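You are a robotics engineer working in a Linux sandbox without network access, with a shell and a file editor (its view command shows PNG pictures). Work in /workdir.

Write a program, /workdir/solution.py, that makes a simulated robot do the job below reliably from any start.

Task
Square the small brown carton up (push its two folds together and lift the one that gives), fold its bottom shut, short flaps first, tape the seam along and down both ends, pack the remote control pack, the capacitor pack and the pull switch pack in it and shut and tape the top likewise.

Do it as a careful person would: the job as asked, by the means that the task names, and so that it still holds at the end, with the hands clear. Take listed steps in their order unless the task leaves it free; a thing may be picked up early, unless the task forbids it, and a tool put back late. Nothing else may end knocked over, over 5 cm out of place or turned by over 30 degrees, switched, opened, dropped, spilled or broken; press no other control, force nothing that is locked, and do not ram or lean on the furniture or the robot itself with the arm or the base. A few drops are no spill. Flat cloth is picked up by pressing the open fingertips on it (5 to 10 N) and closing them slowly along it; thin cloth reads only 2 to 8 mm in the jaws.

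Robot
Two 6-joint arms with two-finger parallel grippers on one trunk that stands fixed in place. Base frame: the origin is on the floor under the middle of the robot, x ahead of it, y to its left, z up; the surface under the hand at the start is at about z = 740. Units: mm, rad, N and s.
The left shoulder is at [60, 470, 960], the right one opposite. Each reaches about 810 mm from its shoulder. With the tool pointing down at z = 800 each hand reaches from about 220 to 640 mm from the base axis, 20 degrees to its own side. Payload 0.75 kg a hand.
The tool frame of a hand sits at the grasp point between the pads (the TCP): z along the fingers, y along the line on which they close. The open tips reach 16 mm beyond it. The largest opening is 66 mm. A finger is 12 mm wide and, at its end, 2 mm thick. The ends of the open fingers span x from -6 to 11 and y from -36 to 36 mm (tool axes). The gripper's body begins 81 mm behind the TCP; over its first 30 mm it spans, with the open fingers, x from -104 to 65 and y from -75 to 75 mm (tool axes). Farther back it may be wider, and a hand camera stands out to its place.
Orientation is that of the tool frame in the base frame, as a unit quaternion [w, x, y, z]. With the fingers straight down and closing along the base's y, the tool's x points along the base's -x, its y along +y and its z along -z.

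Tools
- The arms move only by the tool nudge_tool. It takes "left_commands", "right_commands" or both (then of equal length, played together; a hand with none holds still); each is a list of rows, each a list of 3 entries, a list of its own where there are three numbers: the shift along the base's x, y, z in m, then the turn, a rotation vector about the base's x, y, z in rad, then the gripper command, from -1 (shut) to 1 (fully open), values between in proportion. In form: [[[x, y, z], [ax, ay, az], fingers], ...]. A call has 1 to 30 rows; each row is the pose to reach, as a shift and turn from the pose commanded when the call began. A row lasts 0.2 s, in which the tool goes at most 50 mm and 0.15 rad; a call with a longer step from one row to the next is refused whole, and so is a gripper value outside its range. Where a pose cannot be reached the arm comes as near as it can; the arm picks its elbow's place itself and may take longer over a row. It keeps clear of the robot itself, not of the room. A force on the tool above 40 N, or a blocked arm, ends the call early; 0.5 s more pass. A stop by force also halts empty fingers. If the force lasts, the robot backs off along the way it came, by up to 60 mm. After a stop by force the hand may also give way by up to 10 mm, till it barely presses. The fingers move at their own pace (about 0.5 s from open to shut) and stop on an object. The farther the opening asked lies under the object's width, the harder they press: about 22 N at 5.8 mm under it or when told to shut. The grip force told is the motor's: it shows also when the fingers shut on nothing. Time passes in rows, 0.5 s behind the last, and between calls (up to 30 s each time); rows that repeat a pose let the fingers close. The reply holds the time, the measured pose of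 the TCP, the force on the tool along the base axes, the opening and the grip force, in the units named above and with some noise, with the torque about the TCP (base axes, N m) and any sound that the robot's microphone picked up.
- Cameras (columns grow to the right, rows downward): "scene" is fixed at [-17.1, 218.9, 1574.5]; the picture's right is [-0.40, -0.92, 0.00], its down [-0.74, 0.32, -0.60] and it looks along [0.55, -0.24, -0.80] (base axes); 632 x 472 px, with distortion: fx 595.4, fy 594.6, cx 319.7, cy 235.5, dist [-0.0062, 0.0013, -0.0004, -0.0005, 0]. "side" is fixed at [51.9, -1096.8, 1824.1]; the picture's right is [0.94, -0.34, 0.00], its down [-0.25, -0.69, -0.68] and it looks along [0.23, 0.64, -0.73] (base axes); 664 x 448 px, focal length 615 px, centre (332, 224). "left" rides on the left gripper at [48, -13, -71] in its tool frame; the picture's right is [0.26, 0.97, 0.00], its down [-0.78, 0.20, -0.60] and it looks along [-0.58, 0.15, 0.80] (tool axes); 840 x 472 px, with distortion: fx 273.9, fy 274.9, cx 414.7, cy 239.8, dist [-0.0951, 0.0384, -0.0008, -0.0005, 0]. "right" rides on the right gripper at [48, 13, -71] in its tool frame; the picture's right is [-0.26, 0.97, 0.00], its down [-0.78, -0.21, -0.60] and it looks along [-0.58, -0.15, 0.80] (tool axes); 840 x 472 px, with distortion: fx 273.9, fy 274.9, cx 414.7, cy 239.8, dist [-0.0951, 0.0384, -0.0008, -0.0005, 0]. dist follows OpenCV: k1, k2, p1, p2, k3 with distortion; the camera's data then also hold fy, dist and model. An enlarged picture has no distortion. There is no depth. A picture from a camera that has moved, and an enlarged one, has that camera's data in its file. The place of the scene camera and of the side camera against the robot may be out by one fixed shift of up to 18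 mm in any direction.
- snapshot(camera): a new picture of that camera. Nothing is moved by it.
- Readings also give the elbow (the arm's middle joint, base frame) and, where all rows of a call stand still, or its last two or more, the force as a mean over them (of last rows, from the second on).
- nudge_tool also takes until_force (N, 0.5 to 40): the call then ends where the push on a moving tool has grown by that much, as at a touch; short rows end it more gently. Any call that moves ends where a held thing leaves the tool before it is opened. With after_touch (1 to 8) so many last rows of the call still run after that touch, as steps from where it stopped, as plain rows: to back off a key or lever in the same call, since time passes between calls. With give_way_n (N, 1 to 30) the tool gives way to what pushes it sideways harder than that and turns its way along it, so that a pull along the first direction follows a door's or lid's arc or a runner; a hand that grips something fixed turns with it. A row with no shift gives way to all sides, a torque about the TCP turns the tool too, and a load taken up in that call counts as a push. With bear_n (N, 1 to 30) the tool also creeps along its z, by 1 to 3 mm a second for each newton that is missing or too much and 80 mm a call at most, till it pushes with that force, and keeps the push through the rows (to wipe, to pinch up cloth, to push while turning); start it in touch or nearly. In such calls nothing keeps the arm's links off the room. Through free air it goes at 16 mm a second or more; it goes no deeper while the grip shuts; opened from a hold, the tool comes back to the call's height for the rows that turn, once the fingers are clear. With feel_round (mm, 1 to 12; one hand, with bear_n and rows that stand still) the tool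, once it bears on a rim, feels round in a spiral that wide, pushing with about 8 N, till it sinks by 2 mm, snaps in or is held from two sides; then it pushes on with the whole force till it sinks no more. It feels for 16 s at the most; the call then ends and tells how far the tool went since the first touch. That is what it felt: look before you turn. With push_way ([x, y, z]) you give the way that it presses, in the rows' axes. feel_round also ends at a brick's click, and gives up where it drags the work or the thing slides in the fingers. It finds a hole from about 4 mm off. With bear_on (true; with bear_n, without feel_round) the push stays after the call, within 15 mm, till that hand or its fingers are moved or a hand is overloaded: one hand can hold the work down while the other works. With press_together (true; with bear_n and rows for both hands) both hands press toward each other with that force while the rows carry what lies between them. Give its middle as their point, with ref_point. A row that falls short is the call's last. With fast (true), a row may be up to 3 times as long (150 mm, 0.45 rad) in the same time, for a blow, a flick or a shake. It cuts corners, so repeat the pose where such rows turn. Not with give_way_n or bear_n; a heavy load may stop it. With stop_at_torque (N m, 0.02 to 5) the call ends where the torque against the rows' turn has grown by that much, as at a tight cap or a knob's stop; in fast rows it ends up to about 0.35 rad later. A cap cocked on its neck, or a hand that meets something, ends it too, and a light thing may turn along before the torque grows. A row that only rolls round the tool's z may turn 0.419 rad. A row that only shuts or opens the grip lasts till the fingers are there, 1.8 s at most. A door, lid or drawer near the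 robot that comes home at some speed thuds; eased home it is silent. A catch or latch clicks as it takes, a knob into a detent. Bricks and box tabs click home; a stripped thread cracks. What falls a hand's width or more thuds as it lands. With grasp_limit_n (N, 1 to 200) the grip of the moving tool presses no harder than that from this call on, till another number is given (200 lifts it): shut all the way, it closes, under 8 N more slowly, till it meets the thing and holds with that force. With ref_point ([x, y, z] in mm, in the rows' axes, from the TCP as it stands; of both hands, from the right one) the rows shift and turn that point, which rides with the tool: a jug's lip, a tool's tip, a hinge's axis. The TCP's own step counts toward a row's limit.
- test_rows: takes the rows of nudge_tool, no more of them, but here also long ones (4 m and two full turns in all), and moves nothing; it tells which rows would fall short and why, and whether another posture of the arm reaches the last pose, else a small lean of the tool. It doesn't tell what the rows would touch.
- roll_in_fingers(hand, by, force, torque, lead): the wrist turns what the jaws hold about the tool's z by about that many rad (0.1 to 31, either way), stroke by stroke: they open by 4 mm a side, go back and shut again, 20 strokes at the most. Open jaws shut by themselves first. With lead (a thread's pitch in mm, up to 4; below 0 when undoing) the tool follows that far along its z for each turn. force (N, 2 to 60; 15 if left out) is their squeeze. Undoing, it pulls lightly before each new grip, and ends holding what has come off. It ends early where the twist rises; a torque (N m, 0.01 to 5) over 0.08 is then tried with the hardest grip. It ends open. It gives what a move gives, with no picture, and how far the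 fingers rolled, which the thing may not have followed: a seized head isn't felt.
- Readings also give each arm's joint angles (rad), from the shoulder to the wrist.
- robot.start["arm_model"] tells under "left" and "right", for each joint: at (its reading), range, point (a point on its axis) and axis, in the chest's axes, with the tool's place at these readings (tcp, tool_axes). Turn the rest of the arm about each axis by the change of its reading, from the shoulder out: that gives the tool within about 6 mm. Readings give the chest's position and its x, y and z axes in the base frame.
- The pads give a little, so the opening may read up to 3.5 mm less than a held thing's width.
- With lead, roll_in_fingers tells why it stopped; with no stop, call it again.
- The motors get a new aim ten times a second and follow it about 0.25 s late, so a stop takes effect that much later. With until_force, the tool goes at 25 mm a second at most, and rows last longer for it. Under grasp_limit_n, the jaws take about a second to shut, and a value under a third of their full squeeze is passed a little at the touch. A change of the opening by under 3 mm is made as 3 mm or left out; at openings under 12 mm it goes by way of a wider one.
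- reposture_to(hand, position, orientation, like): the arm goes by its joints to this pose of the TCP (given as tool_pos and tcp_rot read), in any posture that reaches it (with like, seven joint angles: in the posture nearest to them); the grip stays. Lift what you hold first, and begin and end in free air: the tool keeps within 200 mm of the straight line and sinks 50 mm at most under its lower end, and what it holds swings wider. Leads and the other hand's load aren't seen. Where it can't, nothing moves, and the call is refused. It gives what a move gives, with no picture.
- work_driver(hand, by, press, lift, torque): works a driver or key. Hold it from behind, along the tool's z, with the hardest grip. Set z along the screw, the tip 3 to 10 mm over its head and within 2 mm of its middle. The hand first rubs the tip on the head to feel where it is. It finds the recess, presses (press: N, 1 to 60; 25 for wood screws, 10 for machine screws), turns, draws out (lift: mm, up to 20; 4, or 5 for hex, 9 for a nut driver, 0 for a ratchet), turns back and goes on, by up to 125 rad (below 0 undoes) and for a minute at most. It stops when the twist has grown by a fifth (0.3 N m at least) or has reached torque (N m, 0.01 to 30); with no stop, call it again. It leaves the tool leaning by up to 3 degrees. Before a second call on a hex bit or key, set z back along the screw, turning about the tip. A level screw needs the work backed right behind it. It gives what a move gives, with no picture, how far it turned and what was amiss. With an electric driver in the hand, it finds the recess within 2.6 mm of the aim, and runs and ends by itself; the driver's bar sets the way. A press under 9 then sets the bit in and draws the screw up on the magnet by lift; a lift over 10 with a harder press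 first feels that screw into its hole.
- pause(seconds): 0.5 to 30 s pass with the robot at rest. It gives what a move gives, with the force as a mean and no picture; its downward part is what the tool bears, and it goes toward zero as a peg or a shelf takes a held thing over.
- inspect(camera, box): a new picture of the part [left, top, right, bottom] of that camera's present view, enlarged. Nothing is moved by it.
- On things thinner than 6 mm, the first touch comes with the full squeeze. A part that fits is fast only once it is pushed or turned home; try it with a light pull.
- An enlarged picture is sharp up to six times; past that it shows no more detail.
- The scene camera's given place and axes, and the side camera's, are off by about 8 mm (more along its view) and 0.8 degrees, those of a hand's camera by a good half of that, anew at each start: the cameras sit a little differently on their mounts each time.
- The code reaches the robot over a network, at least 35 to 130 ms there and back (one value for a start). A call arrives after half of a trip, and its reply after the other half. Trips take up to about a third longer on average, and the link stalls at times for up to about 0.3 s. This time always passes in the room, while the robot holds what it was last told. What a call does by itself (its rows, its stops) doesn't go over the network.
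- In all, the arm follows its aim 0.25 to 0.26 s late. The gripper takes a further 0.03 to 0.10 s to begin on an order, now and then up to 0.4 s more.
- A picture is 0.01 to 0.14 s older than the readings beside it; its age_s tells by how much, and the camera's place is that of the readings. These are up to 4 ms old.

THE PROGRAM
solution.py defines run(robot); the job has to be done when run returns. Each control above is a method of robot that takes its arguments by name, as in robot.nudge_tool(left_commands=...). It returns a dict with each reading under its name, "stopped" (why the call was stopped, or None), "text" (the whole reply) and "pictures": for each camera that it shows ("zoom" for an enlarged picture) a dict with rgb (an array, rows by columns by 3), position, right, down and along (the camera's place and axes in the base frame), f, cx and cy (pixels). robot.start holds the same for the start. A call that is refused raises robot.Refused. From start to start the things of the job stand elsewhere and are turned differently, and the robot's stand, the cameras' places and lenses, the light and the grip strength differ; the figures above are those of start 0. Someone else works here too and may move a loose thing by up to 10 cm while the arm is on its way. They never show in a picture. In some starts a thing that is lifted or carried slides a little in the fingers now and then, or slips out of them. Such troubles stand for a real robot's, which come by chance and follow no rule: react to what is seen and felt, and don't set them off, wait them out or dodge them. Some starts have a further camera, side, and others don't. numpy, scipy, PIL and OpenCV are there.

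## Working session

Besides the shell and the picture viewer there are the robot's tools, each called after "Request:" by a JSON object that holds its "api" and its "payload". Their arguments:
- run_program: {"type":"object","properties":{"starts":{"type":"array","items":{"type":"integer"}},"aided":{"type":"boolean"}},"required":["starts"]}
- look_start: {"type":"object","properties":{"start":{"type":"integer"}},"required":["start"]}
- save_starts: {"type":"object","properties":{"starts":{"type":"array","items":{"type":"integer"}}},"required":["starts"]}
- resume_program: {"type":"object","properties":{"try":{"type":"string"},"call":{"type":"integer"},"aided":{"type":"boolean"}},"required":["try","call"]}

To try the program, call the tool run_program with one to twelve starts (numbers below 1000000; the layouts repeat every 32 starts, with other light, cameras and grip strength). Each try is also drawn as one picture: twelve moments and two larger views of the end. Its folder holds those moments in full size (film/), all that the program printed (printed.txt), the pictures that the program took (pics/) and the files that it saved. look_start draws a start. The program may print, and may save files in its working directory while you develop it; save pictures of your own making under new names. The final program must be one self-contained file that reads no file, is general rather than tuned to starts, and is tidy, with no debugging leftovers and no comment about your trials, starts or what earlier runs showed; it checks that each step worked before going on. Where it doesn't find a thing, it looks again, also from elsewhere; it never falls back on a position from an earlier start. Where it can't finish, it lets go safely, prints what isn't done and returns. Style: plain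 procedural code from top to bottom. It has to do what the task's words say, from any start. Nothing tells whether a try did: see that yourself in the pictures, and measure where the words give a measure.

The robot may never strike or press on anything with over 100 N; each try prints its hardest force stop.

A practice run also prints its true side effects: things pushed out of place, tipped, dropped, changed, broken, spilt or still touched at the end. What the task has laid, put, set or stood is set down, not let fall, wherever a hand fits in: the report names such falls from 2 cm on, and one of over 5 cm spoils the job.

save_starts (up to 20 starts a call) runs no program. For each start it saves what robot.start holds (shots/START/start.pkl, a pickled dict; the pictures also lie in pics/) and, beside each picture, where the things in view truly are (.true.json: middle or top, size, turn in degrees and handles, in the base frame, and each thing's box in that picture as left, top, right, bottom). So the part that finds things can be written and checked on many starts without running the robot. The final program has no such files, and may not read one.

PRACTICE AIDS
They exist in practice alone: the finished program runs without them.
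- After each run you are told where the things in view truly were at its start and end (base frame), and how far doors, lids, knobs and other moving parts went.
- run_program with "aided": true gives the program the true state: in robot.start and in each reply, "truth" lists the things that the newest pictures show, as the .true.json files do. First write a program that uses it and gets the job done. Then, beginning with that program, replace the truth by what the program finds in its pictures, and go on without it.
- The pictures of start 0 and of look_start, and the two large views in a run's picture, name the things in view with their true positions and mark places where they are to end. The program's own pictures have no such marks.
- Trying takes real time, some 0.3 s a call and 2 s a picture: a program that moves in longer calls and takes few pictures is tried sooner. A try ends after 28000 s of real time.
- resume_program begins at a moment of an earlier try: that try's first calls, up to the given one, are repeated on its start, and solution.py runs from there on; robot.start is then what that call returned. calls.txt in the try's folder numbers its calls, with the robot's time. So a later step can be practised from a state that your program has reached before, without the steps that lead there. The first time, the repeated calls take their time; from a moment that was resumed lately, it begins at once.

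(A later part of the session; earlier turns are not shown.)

```bash
cd /workdir; cat src/p1_base.py src/p5_job.py
```

```text
"""Erects a small carton, tapes its bottom, packs three packs in it and tapes its top.

Units are mm, N and degrees (joint angles in rad), in the robot's base frame.
"""
import cv2
import numpy as np
from scipy.optimize import least_squares
from scipy.spatial.transform import Rotation

# ---------------------------------------------------------------- geometry


def V(*a):
    return np.array(a, float)


O, X, Y, Z = V(0, 0, 0), V(1, 0, 0), V(0, 1, 0), V(0, 0, 1)
TABLE = 740.0
norm = np.linalg.norm


def unit(v):
    return np.asarray(v, float) / norm(v)


def sind(d):
    return np.sin(np.radians(d))


def cosd(d):
    return np.cos(np.radians(d))


def wrap(d, period=360):
    return (d + period / 2) % period - period / 2


def rotvec(v):
    return cv2.Rodrigues(np.asarray(v, float))[0]


def logrot(R):
    return Rotation.from_matrix(R).as_rotvec()


def turn(axis, d):
    return rotvec(unit(axis) * np.radians(d))


def ry(d):
    c, s = cosd(d), sind(d)
    return np.array([[c, 0, s], [0, 1, 0], [-s, 0, c]])


def rz(d):
    c, s = cosd(d), sind(d)
    return np.array([[c, -s, 0], [s, c, 0], [0, 0, 1]])


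def heading(d):
    return V(cosd(d), sind(d), 0)


def frame(z, y):
    """Tool axes with the fingers along z, closing as nearly along y as they can."""
    z = unit(z)
    y = unit(y - z * (y @ z))
    return np.column_stack([np.cross(y, z), y, z])


def lean(d, by, roll=0):
    """Tool axes that point down, leaning `by` toward the level direction d, jaws across d."""
    return frame(unit(d) * sind(by) - Z * cosd(by), np.cross(Z, d)) @ rz(roll)


def grid(*axes):
    return np.stack(np.meshgrid(*axes, indexing='ij'), -1).reshape(-1, len(axes)).astype(float)


# ---------------------------------------------------------------- arm model

HANDS = ('left', 'right')
SIDE = {'left': 1, 'right': -1}
SHOULDER = {'left': V(60, 470, 960), 'right': V(60, -470, 960)}
MIRROR = {'left': V(-1, 1, 1, -1, 1, -1), 'right': V(1, 1, 1, 1, 1, 1)}
UPPER_ARM, ELBOW_BEND, FOREARM, HAND = 305.9, 0.196, 300.0, 199.7
JOINT_MIN = V(-3.054, -1.815, 0.035, -3.054, -1.832, -3.054)
JOINT_MAX = V(3.054, 1.221, 3.106, 3.054, 2.199, 3.054)
STIFFNESS = V(80, 280, 270, 70, 140, 10) * 1000          # N mm / rad
FRICTION = V(.0024, .0117, .0096, .0038, .0043, .0034)   # rad by which a joint trails
REACH = 598                                              # shoulder to wrist
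TIP = V(0, 0, 16)


def forward(h, a):
    """TCP, tool axes, Jacobian and the joints' places for six joint angles."""
    a = np.degrees(a)
    R1 = rz(a[0])
    shoulder = SHOULDER[h]
    elbow = shoulder + R1 @ ry(a[1] + np.degrees(ELBOW_BEND))[:, 2] * UPPER_ARM
    R3 = R1 @ ry(a[1] + a[2])
    wrist = elbow + R3[:, 2] * FOREARM
    R4 = R3 @ rz(a[3])
    R = R4 @ ry(a[4]) @ rz(a[5])
    p = wrist + R[:, 2] * HAND
    axes = np.array([Z, R1[:, 1], R1[:, 1], R3[:, 2], R4[:, 1], R[:, 2]])
    joints = np.array([shoulder, shoulder, elbow, wrist, wrist, wrist])
    return p, R, np.vstack([np.cross(axes, p - joints).T, axes.T]), joints


def tool(h, a):
    return forward(h, a)[:2]


def wrist_reach(h, p, R):
    return norm(p - R[:, 2] * HAND - SHOULDER[h])


def drawn_in(h, p, R):
    """The pose, brought toward the shoulder on the level as far as it takes to be within easy reach."""
    d = p - R[:, 2] * HAND - SHOULDER[h]
    return p - unit(d * (1, 1, 0)) * max(0, norm(d[:2]) - np.sqrt((REACH - 18) ** 2 - d[2] ** 2)), R


def inverse(h, p, R, flipped):
    """Joint angles for a pose, with the wrist bent one way or, flipped, the other."""
    d = p - R[:, 2] * HAND - SHOULDER[h]
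    elbow = np.arccos(np.clip((d @ d - UPPER_ARM ** 2 - FOREARM ** 2) / (2 * UPPER_ARM * FOREARM), -1, 1))
    rise = np.arctan2(np.hypot(d[0], d[1]), d[2])
    rise -= np.arctan2(FOREARM * np.sin(elbow), UPPER_ARM + FOREARM * np.cos(elbow))
    a1, a2, a3 = np.arctan2(d[1], d[0]), rise - ELBOW_BEND, elbow + ELBOW_BEND
    M = (rz(np.degrees(a1)) @ ry(np.degrees(a2 + a3))).T @ R
    s = -1 if flipped else 1
    return V(a1, a2, a3, np.arctan2(s * M[1, 2], s * M[0, 2]), s * np.arccos(np.clip(M[2, 2], -1, 1)),
             np.arctan2(s * M[2, 1], -s * M[2, 0]))


def inverse_near(h, p, R, near):
    """The joint angles for a pose that follow on from `near` without a jump."""
    both = [inverse(h, p, R, flipped) for flipped in (False, True)]
    for a in both:
        a[[3, 5]] = near[[3, 5]] + wrap(a[[3, 5]] - near[[3, 5]], 2 * np.pi)
    return min(both, key=lambda a: np.abs(a - near).sum())


def reachable(h, p, R, a):
    return wrist_reach(h, p, R) < REACH and np.all(a > JOINT_MIN) and np.all(a < JOINT_MAX)


def sag(h, a):
    """How far the arm's own weight turns each joint from its command."""
    p, _, J, joints = forward(h, a)

    def moment(d):
        return np.cross(d, -Z * 1e-6) @ J[3:]
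    return (moment(joints[2] - joints[0]) * V(0, 23, 0, 0, 0, 0)
            + moment(joints[3] - joints).diagonal() * V(0, 30.4, 28, 0, 0, 0)
            + moment(p - joints[3]) * V(0, 13.6, 12.5, 38, 18.3, 0))


# ---------------------------------------------------------------- motion
# A waypoint is (TCP, tool axes, grip, push); None, or a short tuple, keeps what there is.
# The push is a force on the world, made by commanding the soft joints that much too far.

STATE = {}
ARM = {h: {} for h in HANDS}


def call(name, **arguments):
    """One robot call; keeps its readings and what was heard."""
    reply = getattr(STATE['robot'], name)(**arguments)
    if 'left_tool_pos' in reply:
        take_readings(reply)
    STATE['heard'] += ' '.join(line for line in reply['text'].split('\n') if line.startswith('heard'))
    return reply


def take_readings(reply):
    for h, arm in ARM.items():
        w, x, y, z = reply[h + '_tcp_rot']
        told = V(*reply[h + '_joint angles'])[[0, 1, 3, 4, 5, 6]] * MIRROR[h]
        finer = inverse_near(h, V(*reply[h + '_tool_pos']), Rotation.from_quat([x, y, z, w]).as_matrix(), told)
        arm['read'] = finer if np.abs(finer - told).max() < .004 else told
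        arm['p'], arm['R'] = tool(h, arm['read'] + arm['offset'])
        arm['opening'], arm['force'] = reply[h + '_opening'], V(*reply[h + '_force'])


def begin(robot):
    STATE.clear()
    STATE.update(robot=robot, heard='')
    for arm in ARM.values():
        arm.clear()
        arm.update(offset=np.zeros(6), holds=[], grip=1.0, push_at=O, load=0.0, load_at=O)
    take_readings(robot.start)
    for h in HANDS:
        hold_still(h)


def set_aim(h, a, **more):
    ARM[h].update(aim=a, **more)
    ARM[h]['aim_p'], ARM[h]['aim_R'] = tool(h, a)


def reposture(h, a, trail):
    arm = ARM[h]
    command = a - arm['offset'] - sag(h, a) + trail + lead(h, a, O)
    p, R = tool(h, command)
    x, y, z, w = Rotation.from_matrix(R).as_quat()
    reply = call('reposture_to', hand=h, position=p.tolist(), orientation=[float(v) for v in (w, x, y, z)],
                 like=np.insert(command * MIRROR[h], 2, 0).tolist())
    set_aim(h, a, command=(p, R), trail=trail, trim=np.zeros(6), push=O)
    return reply


def hold_still(h):
    """Makes the place where the arm is its aim, with no push."""
    reposture(h, ARM[h]['read'] + ARM[h]['offset'], np.zeros(6))


def lead(h, a, push):
    """The joint offsets that give this push and bear the load in the hand."""
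    arm = ARM[h]
    _, R, J, _ = forward(h, a)
    pairs = (push, arm['push_at']), (Z * arm['load'], arm['load_at'])
    return sum(J.T @ np.r_[f, np.cross(R @ r, f)] for f, r in pairs) / STIFFNESS


def command_rows(h, rows):
    """nudge_tool rows for rows of (joint angles, grip, push), and the arm's state behind them."""
    arm = ARM[h]
    p0, R0 = last_p, last_R = arm['command']
    before, trail = arm['aim'] + lead(h, arm['aim'], arm['push']), arm['trail']
    out = []
    for a, grip, push in rows:
        led = a + lead(h, a, push)
        trail, before = np.clip(trail + 4 * (led - before), -FRICTION, FRICTION), led
        p, R = tool(h, led - arm['offset'] - sag(h, a) + trail + arm['trim'])
        step, spin = p - last_p, logrot(R @ last_R.T)
        last_p = last_p + step * min(1, 49.5 / (norm(step) + 1e-9))
        last_R = rotvec(spin * min(1, .148 / (norm(spin) + 1e-9))) @ last_R
        out.append([((last_p - p0) / 1000).tolist(), logrot(last_R @ R0.T).tolist(), float(grip)])
    return out, dict(a=a, command=(last_p, last_R), trail=trail, grip=grip, push=push)


def play(rows, **options):
    for i in range(0, len(next(iter(rows.values()))), 30):
        made = {h: command_rows(h, rows[h][i:i + 30]) for h in rows}
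        reply = call('nudge_tool', **{h + '_commands': made[h][0] for h in rows}, **options)
        for h in rows:
            set_aim(h, **made[h][1])
        if reply['stopped']:
            for h in HANDS:
                hold_still(h)
            raise RuntimeError('an arm was stopped: ' + str(reply['stopped']))


def plan_rows(ways, step, spin, by_joints):
    """Rows of (joint angles, grip, push) that take the hands through their waypoints together."""
    now = {h: (ARM[h]['aim_p'], ARM[h]['aim_R'], ARM[h]['grip'], ARM[h]['push']) for h in ways}
    angles = {h: ARM[h]['aim'] for h in ways}
    rows = {h: [] for h in ways}
    for goals in zip(*ways.values()):
        goal = {h: tuple(old if new is None else new for old, new in zip(now[h], tuple(g) + (None,) * 3))
                for h, g in zip(ways, goals)}
        tracks, count = {}, 1
        for h in ways:
            (p0, R0), (p1, R1) = now[h][:2], goal[h][:2]
            track = [angles[h]]
            end = inverse(h, p1, R1, angles[h][4] < 0)
            for u in np.linspace(0, 1, 13)[1:]:
                if by_joints:
                    a = angles[h] + (end - angles[h]) * u
                    p, R = (p1, R1) if u == 1 else tool(h, a)
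                else:
                    p, R = p0 + (p1 - p0) * u, rotvec(logrot(R1 @ R0.T) * u) @ R0
                    a = inverse_near(h, p, R, track[-1])
                if not reachable(h, p, R, a):
                    raise RuntimeError('the %s arm cannot reach %s' % (h, np.round(p)))
                pa, Ra = tool(h, track[-1])
                need = max(norm(p - pa) / step, norm(logrot(R @ Ra.T)) / spin, np.abs(a - track[-1]).max() / .16)
                count = max(count, int(np.ceil(12 * need - 1e-3)))
                track.append(a)
            tracks[h] = np.array(track)
        for h in ways:
            for u in np.arange(1, count + 1) / count:
                angles[h] = V(*[np.interp(u * 12, range(13), column) for column in tracks[h].T])
                rows[h].append((angles[h], goal[h][2], now[h][3] + (goal[h][3] - now[h][3]) * u))
        now = goal
    return rows


def move(left=None, right=None, step=30, spin=.11, dwell=0, by_joints=False, **options):
    """Takes one hand or both through lists of waypoints, at `step` mm a row at the most."""
    ways = {h: way for h, way in zip(HANDS, (left, right)) if way}
    rows = plan_rows(ways, step, spin, by_joints)
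    play({h: r + r[-1:] * dwell for h, r in rows.items()}, **options)


def go(h, *waypoints, **options):
    move(**{h: list(waypoints)}, **options)


def both(*pairs, **options):
    move([pair[0] for pair in pairs], [pair[1] for pair in pairs], **options)


def shift(h, d, **options):
    go(h, (ARM[h]['aim_p'] + d, None, None, O), **options)


def set_grip(h, grip, dwell=1, **options):
    go(h, (None, None, grip), dwell=dwell, **options)


def swing(h, p, R, grip=None, flipped=False):
    """Goes to a pose in free air by the joints, whatever posture the arm is in."""
    arm = ARM[h]
    a = inverse(h, p, R, flipped)
    if not reachable(h, p, R, a):
        raise RuntimeError('the %s arm cannot reach %s' % (h, np.round(p)))
    if grip is not None and grip != arm['grip']:
        set_grip(h, grip, 0)
    reply = reposture(h, a, np.clip(4 * (a - arm['aim']), -FRICTION, FRICTION))
    if reply['stopped'] or np.abs(arm['read'] + arm['offset'] - a).max() > .1:
        hold_still(h)
        raise RuntimeError('the %s arm did not get to %s' % (h, np.round(p)))


def settle(*hands):
    """Corrects what the arms, in free air, are short of their aims."""
    hands = [h for h in hands if norm(ARM[h]['p'] - ARM[h]['aim_p']) > 1.5]
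    for h in hands:
        arm = ARM[h]
        error = arm['aim'] - arm['offset'] - arm['read']
        taken_up = np.sign(error) * FRICTION * np.where(error * arm['trail'] > 0, 1, .7)
        arm['trail'] = np.where(np.abs(error) > .002, taken_up, arm['trail'])
        arm['trim'] = arm['trim'] + error * .7
    if hands:
        play({h: [(ARM[h]['aim'], ARM[h]['grip'], ARM[h]['push'])] for h in hands})


def wait(seconds):
    call('pause', seconds=seconds)



# ---------------------------------------------------------------- the job

def back_off():
    """After a trouble: lets go of the carton, puts back what the hands carry and takes them up and away."""
    def rise(h, to):
        p, R = ARM[h]['aim_p'], ARM[h]['aim_R']
        go(h, drawn_in(h, p - R[:, 2] * 25, R), drawn_in(h, p + V(0, SIDE[h] * 40, np.clip(to - p[2], 0, 220)), R), step=15)
    for h in HANDS:
        hold_still(h)
    if 'gun' in STATE and ARM['left']['opening'] < 8:
        STATE['things'][GUN], STATE['gun_astray'] = V(*ARM['left']['p'][:2], 0, 0), True
        ARM['left'].update(push_at=O, load=0)
        del STATE['gun']
    if 'pack' in STATE:
        h, p, R, width = STATE['pack']
        if ARM[h]['opening'] > width - 10:
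            rise(h, 980)
            go(h, drawn_in(h, V(*p[:2], 965), R), (p + Z * 60,), (p,), step=12)
        let_go_of_pack()
    for h in HANDS:
        if h == 'right' or 'gun' not in STATE:
            if ARM[h]['opening'] > 1 or ARM[h]['p'][2] > TABLE + 100:
                set_grip(h, min(1, (ARM[h]['opening'] + 20) / 33 - 1))
        rise(h, 1060)
    if 'gun' in STATE:
        put_gun_back()


def work_till(done, act, what, tries=4):
    """Acts on the carton, looking at it after each attempt, till `done` holds for it."""
    for attempt in range(tries):
        carton = see_carton()
        if done(carton):
            return
        try:
            act(carton, attempt)
        except STATE['troubles'] as trouble:
            print('While trying to %s: %s' % (what, trouble))
            expect()
            back_off()
    if not done(see_carton()):
        raise RuntimeError('could not ' + what)


def bring_to(place, means, within=15, turned=6):
    work_till(lambda carton: is_at(carton, place, within, turned), lambda carton, attempt: means(carton, place),
              'move the carton')


def square_up():
    place = V(*turning_place(), 90)
    bring_to(place + V(0, OPENING_SHIFT, 0), slide_flat, 12, 5)
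    work_till(lambda carton: abs(carton['square'] - 90) < 12, open_carton, 'square the carton up', 6)


def stand_on_end():
    def tip_up(carton, attempt):
        quarter_turn(carton, 0, 90, 0, 0, 20, carton_at(*carton['fit'][:4], standing=True))
    work_till(lambda carton: carton['kind'][0], tip_up, 'stand the carton on end')


def tidy_gun():
    work_till(lambda carton: gun_is_home(), lambda carton, attempt: fetch_gun(carton), 'put the tape gun back', 5)


def shut_and_tape():
    def tape(carton, attempt):
        tidy_gun()
        carton = see_carton()
        if not is_at(carton, place, 14, 5):
            shove(carton, place)
            carton = see_carton()
        fold_long_flaps(carton)
        shut = see_carton(['left'])
        expect(shut, altered(shut, LONG_FLAPS, 50))
        take_gun()
        run_tape(shut, carton, (0, -6, 6)[attempt % 3])
        put_gun_back()
    place = taping_place(see_carton())
    bring_to(place, drag, 10, 3.5)
    work_till(lambda carton: carton['fit'][SHORT_FLAPS].min() > 77, fold_short_flaps, 'fold the short flaps')
    work_till(is_taped, tape, 'tape the seam', 6)
    tidy_gun()


def turn_over():
    def tip_over(carton, attempt):
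        x, y, yaw, square = carton['fit'][:4]
        if carton['kind'][0]:
            quarter_turn(carton, 90, 0, 90, 0, 20, carton_at(x, y, yaw, square, (90,) * 4))
        else:
            quarter_turn(carton, 0, -90, 90, 30, 25, carton_at(x, y, yaw, 180 - square, standing=True, other_end=90))
    bring_to(V(*turning_place(), 90), shove, 15, 7)
    work_till(lambda carton: carton['kind'] == (True, 90), tip_over, 'turn the carton over', 6)


def pack_all():
    def spread(carton, attempt):
        place = V(362, np.clip(carton['fit'][1], -40, 40), 90)
        if is_at(carton, place, 12):
            spread_long_flaps(carton)
        else:
            drag(carton, place)

    def pack_it(carton, attempt):
        place = packing_place(name, carton)
        if is_at(carton, place):
            pack(name, carton)
        else:
            drag(carton, place)
    work_till(lambda carton: carton['fit'][LONG_FLAPS].max() < -62, spread, 'spread the long flaps', 6)
    for name in PACKS:
        work_till(lambda carton: is_packed(name, carton), pack_it, 'pack the ' + name, 9)


JOB = [('square the carton up', square_up), ('stand it on end', stand_on_end), ('shut and tape its bottom', shut_and_tape),
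       ('turn it over', turn_over), ('pack the three packs', pack_all), ('shut and tape its top', shut_and_tape)]


def run(robot):
    begin(robot)
    STATE['troubles'] = RuntimeError, robot.Refused
    for h in HANDS:
        view_of(h, robot.start['pictures'][h])
    left_to_do = list(JOB)
    try:
        if not any(survey() for _ in range(3)):
            raise RuntimeError('the flat carton is not to be seen')
        while left_to_do:
            left_to_do[0][1]()
            del left_to_do[0]
    except STATE['troubles'] as trouble:
        print('Stopped: %s. Not done: %s.' % (trouble, ', '.join(what for what, _ in left_to_do)))
        back_off()
    for h in HANDS:
        park(h)
```

```bash
cd /workdir; cat src/p4_tape.py
```

```text
# ---------------------------------------------------------------- the tape gun

ROLLER = V(139.5, -47.5, 0)    # in the gun's axes
GUN_WEIGHT = 3.4
STAND = blocks(((-26, 0, 735), 0, (200, 600, 98)))
HELD_GUN = blocks(((-90, -16.5, 0), 0, (63, 10, 15)), *[((35, 9, 0), by, (53.8, 7.1, 24)) for by in range(0, 180, 15)])


def gun_in_hand(swung, grasp):
    """The gun's middle and axes in the tool's axes, hanging by that angle from a grasp point on its handle."""
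    axes = np.array([[cosd(swung), 0, sind(swung)], [0, -1, 0], [sind(swung), 0, -cosd(swung)]]).T
    return -axes @ grasp, axes


def carry_gun(middle, axes):
    STATE['gun'] = middle, axes
    ARM['left'].update(push_at=middle + axes @ ROLLER, load=GUN_WEIGHT, load_at=middle + axes @ V(25, 0, -5))


def gun_pose(roller, way, forward_by):
    """The left hand's pose with the roller at a point, the nose down and the handle leaning along `way`."""
    middle, axes = STATE['gun']
    nose, axle = -Z * cosd(forward_by) - way * sind(forward_by), np.cross(Z, way)
    gun = np.column_stack([nose, np.cross(axle, nose), axle])
    R = gun @ axes.T
    return roller - gun @ ROLLER - R @ middle, R


def gun_grasp(place, up=0):
    nose = heading(place[2])
    side = np.cross(Z, nose)
    return V(*place[:2], TABLE + 23 + up) - nose * 43 - side * 16.5, frame(-Z, -side)


def held_gun_outline(view, shape):
    """The handle's and the roll's outline, and the near rim of the roll's face."""
    block, local, _ = outline(view, shape, 10)
    rim = [[heading(a + by) * r + (125, 25.5, 24) for by, r in ((-5, 54), (5, 54), (0, 53))] for a in range(120, 225, 10)]
    return np.r_[block, [0] * len(rim)], np.vstack([local, rim]), np.arange(len(block) + len(rim)) < len(block)


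def see_gun_in_hand():
    """Finds how the gun hangs in the left hand: how far swung, where gripped, how twisted and pried."""
    def hanging(x):
        middle, axes = gun_in_hand(x[0], V(x[1], -17, x[2]))
        askew = rotvec(axes @ np.radians([x[3], 0, x[4]]))
        return askew @ middle, askew @ axes

    def model(x, view):
        middle, axes = hanging(x)
        return moved(HELD_GUN, arm['R'] @ axes, O, arm['p'] + arm['R'] @ middle)

    def fit(guess):
        return refine([view], model, V(*guess, 0), V(3, 6, 6, 4, 1.5), V(1, -1, 0), (24, 12, 6, 3), held_gun_outline)
    arm, view = ARM['left'], dict(snapshot('left'), hidden=False)
    guesses = (48, -52, -13, -1), (48, -40, -10, -1), (48, -62, -15, -1), (41, -50, 10, -1), (48, -50, -12, -8)
    x, met, _ = max(map(fit, guesses), key=lambda result: result[1])
    if met < .3 or x[2] > 3:
        raise RuntimeError('the tape gun does not hang in the hand as it should')
    carry_gun(*hanging(x))


def take_gun():
    """Takes the gun by its handle, lightly at first, so that it swings nose down against the hand."""
    for attempt in range(4):
        place = find_thing(GUN, STATE['things'][GUN], 130)
        if place[3]:
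            STATE['gun_astray'] = True
            break
        swing('left', *gun_grasp(place, 150), .6)
        go('left', gun_grasp(place, 70))
        settle('left')
        seen = fit_thing(GUN, [snapshot('left')], place, 20, 0)
        if seen is None or norm(seen - place) > 8:
            shift('left', Z * 150)
            continue
        go('left', gun_grasp(seen), step=12)
        settle('left')
        set_grip('left', -1, 2, grasp_limit_n=13)
        if not 12 < ARM['left']['opening'] < 29:
            set_grip('left', .6)
            shift('left', Z * 200)
            continue
        STATE.setdefault('gun_home', seen)
        STATE['gun'] = gun_in_hand(0, V(-42, -16.5, -7))
        shift('left', Z * 135, step=12)
        set_grip('left', -1, 3, grasp_limit_n=200)
        shift('left', Z * 100, step=20)
        see_gun_in_hand()
        go('left', gun_pose(V(400, 330, 900), Y, 0), by_joints=True)
        return
    raise RuntimeError('the tape gun could not be taken')


def put_gun_back():
    """Sets the gun's nose on the table where it lay and lowers the handle about it."""
    def handle(angle, up=0):
        return nose_tip + Z * up + turn(np.cross(Z, nose), angle) @ (Z * 21 - nose * 195), R
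    place = STATE['gun_home']
    nose, R = heading(place[2]), gun_grasp(place)[1]
    nose_tip = gun_grasp(place, -22)[0] + nose * 190
    arm, beside = ARM['left'], gun_pose(V(400, 330, 930), Y, 0)
    roller = arm['aim_p'] + arm['aim_R'] @ arm['push_at']
    if roller[1] < 290:
        clear = STATE['carton']['middle'][2] + 145
        go('left', (*drawn_in('left', arm['aim_p'] + Z * max(0, clear - roller[2]), arm['aim_R']), None, O), step=15)
        go('left', gun_pose(V(370, 280, max(clear, 930)), Y, 0), by_joints=True)
    go('left', (*beside, None, O), by_joints=True)
    go('left', handle(45, 60), by_joints=True)
    go('left', handle(45, 10), step=12)
    ARM['left'].update(push_at=O, load=1.5)
    go('left', handle(45), handle(39), handle(29), step=8, grasp_limit_n=13)
    ARM['left'].update(load=0)
    go('left', handle(20), handle(10), handle(0), step=8, dwell=1)
    set_grip('left', .5, 2, grasp_limit_n=200)
    del STATE['gun']
    STATE['things'][GUN] = place.copy()
    shift('left', Z * 150)


def gun_is_home():
    """Whether the gun lies where it belongs; one that has slipped from the hand is sought."""
    if STATE.get('gun_astray'):
        place, home = find_thing(GUN, STATE['things'][GUN], 220), STATE['gun_home']
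        STATE['gun_astray'] = place[3] or norm(place[:2] - home[:2]) > 35 or abs(wrap(place[2] - home[2])) > 18
    return not STATE.get('gun_astray')


def handle_end(place, behind, roll, by, aside=0, raised=0, up=0):
    """A grasp across the handle, `behind` the gun's middle, with the handle raised about the nose by an angle.

    The hand leans `by` toward the nose and `aside` across it.
    """
    nose, length = heading(place[2]), behind + 150
    point = V(*place[:2], TABLE + 21 + up) + nose * 150 + np.cross(Z, nose) * 16.5 * (2 * place[3] - 1)
    point = point + length * (Z * sind(raised) - nose * cosd(raised)) - Z * 17 * sind(raised)
    return point, turn(nose, aside) @ lean(nose, by, roll)


def slide_gun(place):
    """Slides the gun out into the open under a fingertip."""
    way = np.r_[np.clip((320, 340) - place[:2], -80, 80), 0]
    R = lean(X, np.interp(place[0], (350, 600), (0, 25)))
    p = V(*place[:2], TABLE + 55 + 4 * place[3]) + heading(place[2]) * 20 - R @ TIP
    swing('left', *drawn_in('left', p + Z * 150, R), -1)
    go('left', (p + Z * 15,))
    settle('left')
    expect()
    go('left', (p,), (p, None, None, -Z * 10), step=5, dwell=1)
    go('left', (p + way, None, None, unit(way) * 4 - Z * 10), step=10, dwell=1)
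    shift('left', Z * 150)


def fetch_gun(carton):
    """Raises a gun that lies amiss by its handle's end, lightly gripped so that it hangs, and lays it down at home.

    It goes down with its nose trailing, for the roller would run off sideways under a push.
    """
    def within_reach(p, R):
        return reachable('left', p, R, inverse('left', p, R, False))

    def merit(grasp):
        p, R = handle_end(place, *grasp)
        if not (within_reach(p, R) and within_reach(*handle_end(home, grasp[0], grasp[1] + 180 * place[3], 0))):
            return -np.inf
        room = min(clearance(hand_points(p - R[:, 2] * back, R, .3), others) for back in (0, 40, 80))
        return min(room, 14) - (abs(grasp[0] - 100) + abs(grasp[2]) + 2 * abs(grasp[3])) / 12

    def raising(by, up=0):
        return drawn_in('left', *handle_end(place, behind, roll, by / 3, 0, by, up))

    def trailing(by, up=4):
        beyond, up = home + np.r_[heading(home[2]) * 1.3 * by, 0], up + 9 * place[3]
        return drawn_in('left', *handle_end(beyond, behind + by / 2, roll + 180 * place[3], .65 * by, 0, by, up))
    place, home = STATE['things'][GUN], STATE['gun_home']
    others = obstacles(GUN) + [carton['shape'], STAND]
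    grasp = behind, roll, _, _ = max(grid((85, 100, 115), (0, 180), (-30, -15, 0, 15), (-28, -14, 0, 14, 28)), key=merit)
    if merit(grasp) < 2:
        slide_gun(place)
        return
    p, R = handle_end(place, *grasp)
    swing('left', *drawn_in('left', p + Z * 170 - R[:, 2] * 70, R), .3)
    go('left', (p - R[:, 2] * 60,))
    settle('left')
    go('left', (p,), step=12)
    settle('left')
    set_grip('left', -1, 2, grasp_limit_n=13)
    expect()
    if not 12 < ARM['left']['opening'] < 34:
        raise RuntimeError('the fingers missed the tape gun')
    ARM['left'].update(load=GUN_WEIGHT / 2, load_at=O)
    go('left', (p + Z * 25,), *map(raising, range(15, 76, 15)), step=15, by_joints=True)
    ARM['left'].update(load=GUN_WEIGHT)
    go('left', raising(75, 60), step=15, grasp_limit_n=200)
    go('left', trailing(70, 30), step=20, by_joints=True)
    ARM['left'].update(load=GUN_WEIGHT / 4)
    STATE['things'][GUN] = home.copy()
    go('left', *map(trailing, range(70, -1, -10)), step=12, dwell=1, by_joints=True)
    ARM['left'].update(load=0)
    set_grip('left', .3, 2)
    shift('left', Z * 150)


def pressing_pose(carton, along, across, up, press=0, forward=0, turned=38, by=25):
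    """The open right hand over the carton's top."""
    R = lean(rz(turned) @ carton['along'], by, 180)
    tip = carton['middle'] + carton['along'] * along + carton['across'] * across + Z * (57 + up)
    return tip - R @ TIP, R, 1, carton['along'] * forward - Z * press


def roller_pose(seam, along, up, forward_by, push=0, press=0):
    """The left hand's waypoint with the roller at a place in the carton's axes, set right by what was found amiss."""
    point = seam['middle'] + rz(seam['yaw']) @ (V(along, 0, up) + seam['amiss'])
    return (*gun_pose(point, seam['along'], forward_by), None, seam['along'] * push - Z * press)


def roller_place(seam):
    return (ARM['left']['p'] + ARM['left']['R'] @ ARM['left']['push_at'] - seam['middle']) @ rz(seam['yaw'])


def roll(seam, *stations, step=8, dwell=0):
    go('left', *[roller_pose(seam, *station) for station in stations], step=step, dwell=dwell)


def tape_near_end(seam, held):
    """Rolls the tape up the near end. It rips where it is laid; if it doesn't, the roller tries a little aside."""
    def against(*stations, step=8):
        both(*[(roller_pose(seam, along, up, 0, push), holding_pose(held, 0, 20, max(0, push - 1.5)))
               for along, up, push in stations], step=step, dwell=1)
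    amiss, aside = seam['amiss'], seam['amiss'][1]
    roll(seam, (-145, 4, 0), step=20)
    settle('left')
    for push, more in ((6, 0), (7, 8), (7, -8), (9, 0)):
        STATE['heard'], amiss[:2] = '', (0, aside + more)
        against((-140, 4, 0), (-128, 4, 0), (-126, 4, 5))
        amiss[0] = np.clip(roller_place(seam)[0] + 126, -10, 12)
        against((-126, 4, push), (-126, 28, push), (-126, 50, push), step=6)
        if 'rip' in STATE['heard']:
            against((-126, 70, 5), (-125, 82, 3))
            amiss[0] = 0
            return
        against((-142, 45, 0), (-142, 4, 0), step=12)
    raise RuntimeError('the tape did not stick')


def tape_along(seam, held):
    """Rolls the tape along the seam; the right hand makes way and then presses down behind the roller."""
    roll(seam, (-108, 80, 3, 1), (-104, 68, 4, 1, 5), (-85, 66, 4, 2, 7))
    go('right', holding_pose(held, 25), pressing_pose(seam, 80, -120, 90, turned=25, by=42), step=15)
    roll(seam, (-40, 66, 12, 2, 6), (0, 66, 15, 2, 6), (40, 66, 20, 2, 6), (75, 66, 30, 2, 6))
    go('right', pressing_pose(seam, 60, -140, 90, turned=25, by=42), pressing_pose(seam, -70, -120, 60, by=30),
       *[pressing_pose(seam, -80, -20, up, press) for up, press in ((25, 0), (0, 0), (0, 20))], step=20)


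def tape_far_end(seam):
    """Rolls on till the roller drops over the edge, then down the far end, and tips the blade onto the tape.

    The gun lies nearly level for it, so that the wall does not pry it out of the fingers.
    """
    def against(*stations, step=4):
        seam['amiss'][0] = roller_place(seam)[0] - 125
        both(*[(roller_pose(seam, 125, up, forward_by, -push), pressing_pose(seam, -80, -20, 0, 20, .8 * push))
               for up, forward_by, push in stations], step=step, dwell=1)
    seam['amiss'][1] -= 2
    roll(seam, (88, 66, 50, 2, 6), (96, 64, 77, 2, 3.5), dwell=1)
    top = roller_place(seam)[2]
    for along in range(108, 139, 6):
        roll(seam, (along, top, 77, 0, 3), step=4, dwell=1)
        if roller_place(seam)[2] < top - 5:
            break
    against((45, 77, 2))
    against((42, 77, 3.5))
    against((6, 77, 3.5))
    STATE['heard'] = ''
    for forward_by in (55, 44, 38, 32, 26):
        if 'snap' not in STATE['heard']:
            against((16, forward_by, 5), step=8)


def run_tape(carton, held, aside):
    """Rolls the tape up the near end, along the seam and down the far end, and cuts it there.

    `held` is the carton as it stood when the right hand took over its flaps.
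    """
    seam = dict(carton, amiss=V(0, aside, 0))
    way = gun_pose(V(295, 200, carton['middle'][2] + 100), heading(55), 0), roller_pose(seam, -130, 100, 3)
    go('left', *[drawn_in('left', *pose[:2]) for pose in (*way, roller_pose(seam, -150, 65, 3))])
    see_gun_in_hand()
    tape_near_end(seam, held)
    tape_along(seam, held)
    tape_far_end(seam)
    roll(seam, (165, 30, 30), (175, 80, 30), step=15)
    go('right', pressing_pose(carton, -80, -20, 0), pressing_pose(carton, -80, -20, 25), step=12)
    withdraw(60, 50)


def is_taped(carton):
    """Whether the flaps are shut and the tape runs along the seam and down both ends."""
    if carton['flaps'].min() < 70:
        return False
    c, t = carton['middle'], carton['along']
    views = [look_from(h, V(*(c + SIDE[h] * (t * 250 + carton['across'] * 80))[:2], 1070).clip(230 * X - 999 * Y),
                       c + SIDE[h] * t * 80, Z) for h in HANDS]
    seam = taped_points(sum(views, []), carton, c + Z * 54 + np.linspace(-100, 100, 11)[:, None] * t)
    ends = [taped_points(view, carton, c + SIDE[h] * t * 113.5 + V(40, 30, 22)[:, None] * Z)
            for h, view in zip(HANDS, views) if view]
    return len(ends) == 2 and seam.sum() >= 9 and np.all(ends)


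# ---------------------------------------------------------------- packing

# For each pack: its place in the carton (along, across) and how hard it may be gripped.
PACKING = {'remote control pack': (25, -32, 14), 'capacitor pack': (60, 33, 11), 'pull switch pack': (-37, 33, 11)}


def pack_grasp(name, place, h, by, outward, skew, off):
    """A grasp across a pack, `off` from its middle, the hand leaning `by` along it and `outward` across it."""
    toward = heading(place[2] % 180)
    askew = rz(SIDE[h] * skew) @ toward
    R = turn(askew, -outward) @ lean(-SIDE[h] * askew, by)
    height = max(size_of(name, place)[2] - 24, 9 + 33 * sind(outward) * cosd(by))
    return V(*place[:2], TABLE + height) + SIDE[h] * toward * off - R @ TIP, R


def pack_release(name, carton, h, off):
    along, across, _ = PACKING[name]
    t = -SIDE[h] * carton['along']
    R = turn(carton['along'], 12 * np.sign(across)) @ lean(t, 22)
    return carton['middle'] + t * (along - off - 6) + carton['across'] * across, R


def best_grasp(name, carton):
    """The merit and the figures of the grasp on a pack that is best within reach and clear of all else."""
    others, options = obstacles(name) + [carton['shape']], []
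    offs = {'remote control pack': (10, 22, 34), 'capacitor pack': (12,), 'pull switch pack': (-20,)}[name]
    for h in HANDS if name == 'remote control pack' else ('right',):
        for by, outward, skew, off in grid((22, 30, 37), (0, 7, 13), (0, 12), offs):
            p, R = pack_grasp(name, STATE['things'][name], h, by, outward, skew, off)
            reach = max(wrist_reach(h, *pose) for pose in ((p, R), (p + Z * 60, R), pack_release(name, carton, h, off)))
            options.append((12 - max(0, reach - 572) / 2 - (by + 2 * outward + skew + off - offs[0] - 22) / 10,
                            h, by, outward, skew, off))
    best = (-np.inf,)
    for merit, *grasp in sorted(options, reverse=True):
        if merit > best[0]:
            p, R = pack_grasp(name, STATE['things'][name], *grasp)
            room = min(clearance(hand_points(p + d, R), others) for d in (O, Z * 30, Z * 60, R @ Z * -35, R @ Z * -80))
            best = max(best, (merit - max(0, 12 - room), *grasp))
    return best


def packing_place(name, carton):
    """Where the carton, its long flaps spread, leaves most room to take a pack; where it stands, if that will do."""
    def merit(place):
        spread = carton_at(*place, 90, (-77, 0, -77, 0), *carton['kind'])
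        return best_grasp(name, spread)[0] - 2 * (not is_at(carton, place)) - norm(place[:2] - (335, 10)) / 60
    xs = [max(x, STATE['edge'] + 70) for x in (300, 330)]
    return max([*grid(xs, np.arange(-50, 71, 30), [90]), V(*carton['fit'][:2], 90)], key=merit)


def is_packed(name, carton):
    """Whether a pack is in the carton. One that is neither there nor known on the table is sought."""
    if name in STATE['things']:
        return False
    for aside in (-60, -130):
        views = look_from('right', V(carton['middle'][0], carton['middle'][1] + aside, 1120), carton['middle'], Z + Y)
        if any(shows_pack(view, carton, name) for view in views):
            return True
    place = find_thing(name, V(*STATE['last_held'][:2], 90, 0), 170)
    if np.all(np.abs((V(*place[:2], 0) - carton['middle']) @ rz(carton['yaw']))[:2] < (LONG / 2, WIDE / 2)):
        del STATE['things'][name]
    return name not in STATE['things']


def pack(name, carton):
    """Takes a pack from the table and sets it into the carton."""
    _, h, *grasp = best_grasp(name, carton)
    place = STATE['things'][name]
    p, R = pack_grasp(name, place, h, *grasp)
    above = drawn_in(h, p + Z * 170 - R[:, 2] * 70, R)
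    swing(h, *above, 1)
    go(h, (p - R[:, 2] * 80,))
    settle(h)
    seen = fit_thing(name, [snapshot(h)], place, 20, 30, (0, 1))
    if seen is None or norm(seen - place) > 14:
        go(h, above)
        park(h)
        find_thing(name, place, 130)
        return
    STATE['things'][name], width = seen, size_of(name, seen)[1]
    p, R = pack_grasp(name, seen, h, *grasp)
    go(h, (p - R[:, 2] * 45, R))
    settle(h)
    go(h, (p,), step=12)
    settle(h)
    set_grip(h, -1, 2, grasp_limit_n=PACKING[name][2])
    if abs(ARM[h]['opening'] - width) > 8:
        raise RuntimeError('the fingers missed the ' + name)
    del STATE['things'][name]
    STATE['pack'] = h, p, R, width
    q, Q = pack_release(name, carton, h, grasp[3])
    shift(h, Z * 60, step=12)
    go(h, drawn_in(h, V(p[0] - 30, p[1] + SIDE[h] * 10, 965), R), drawn_in(h, q + Z * 185, Q), (q + Z * 70,), step=22)
    settle(h)
    expect(carton)
    go(h, (q,), step=10)
    let_go_of_pack()
    go(h, (q + Z * 70,), drawn_in(h, q + Z * 165, Q), step=20)


def let_go_of_pack():
    h, _, _, width = STATE.pop('pack')
    STATE['last_held'] = ARM[h]['p']
    set_grip(h, (width + 7) / 33 - 1, 2)
```

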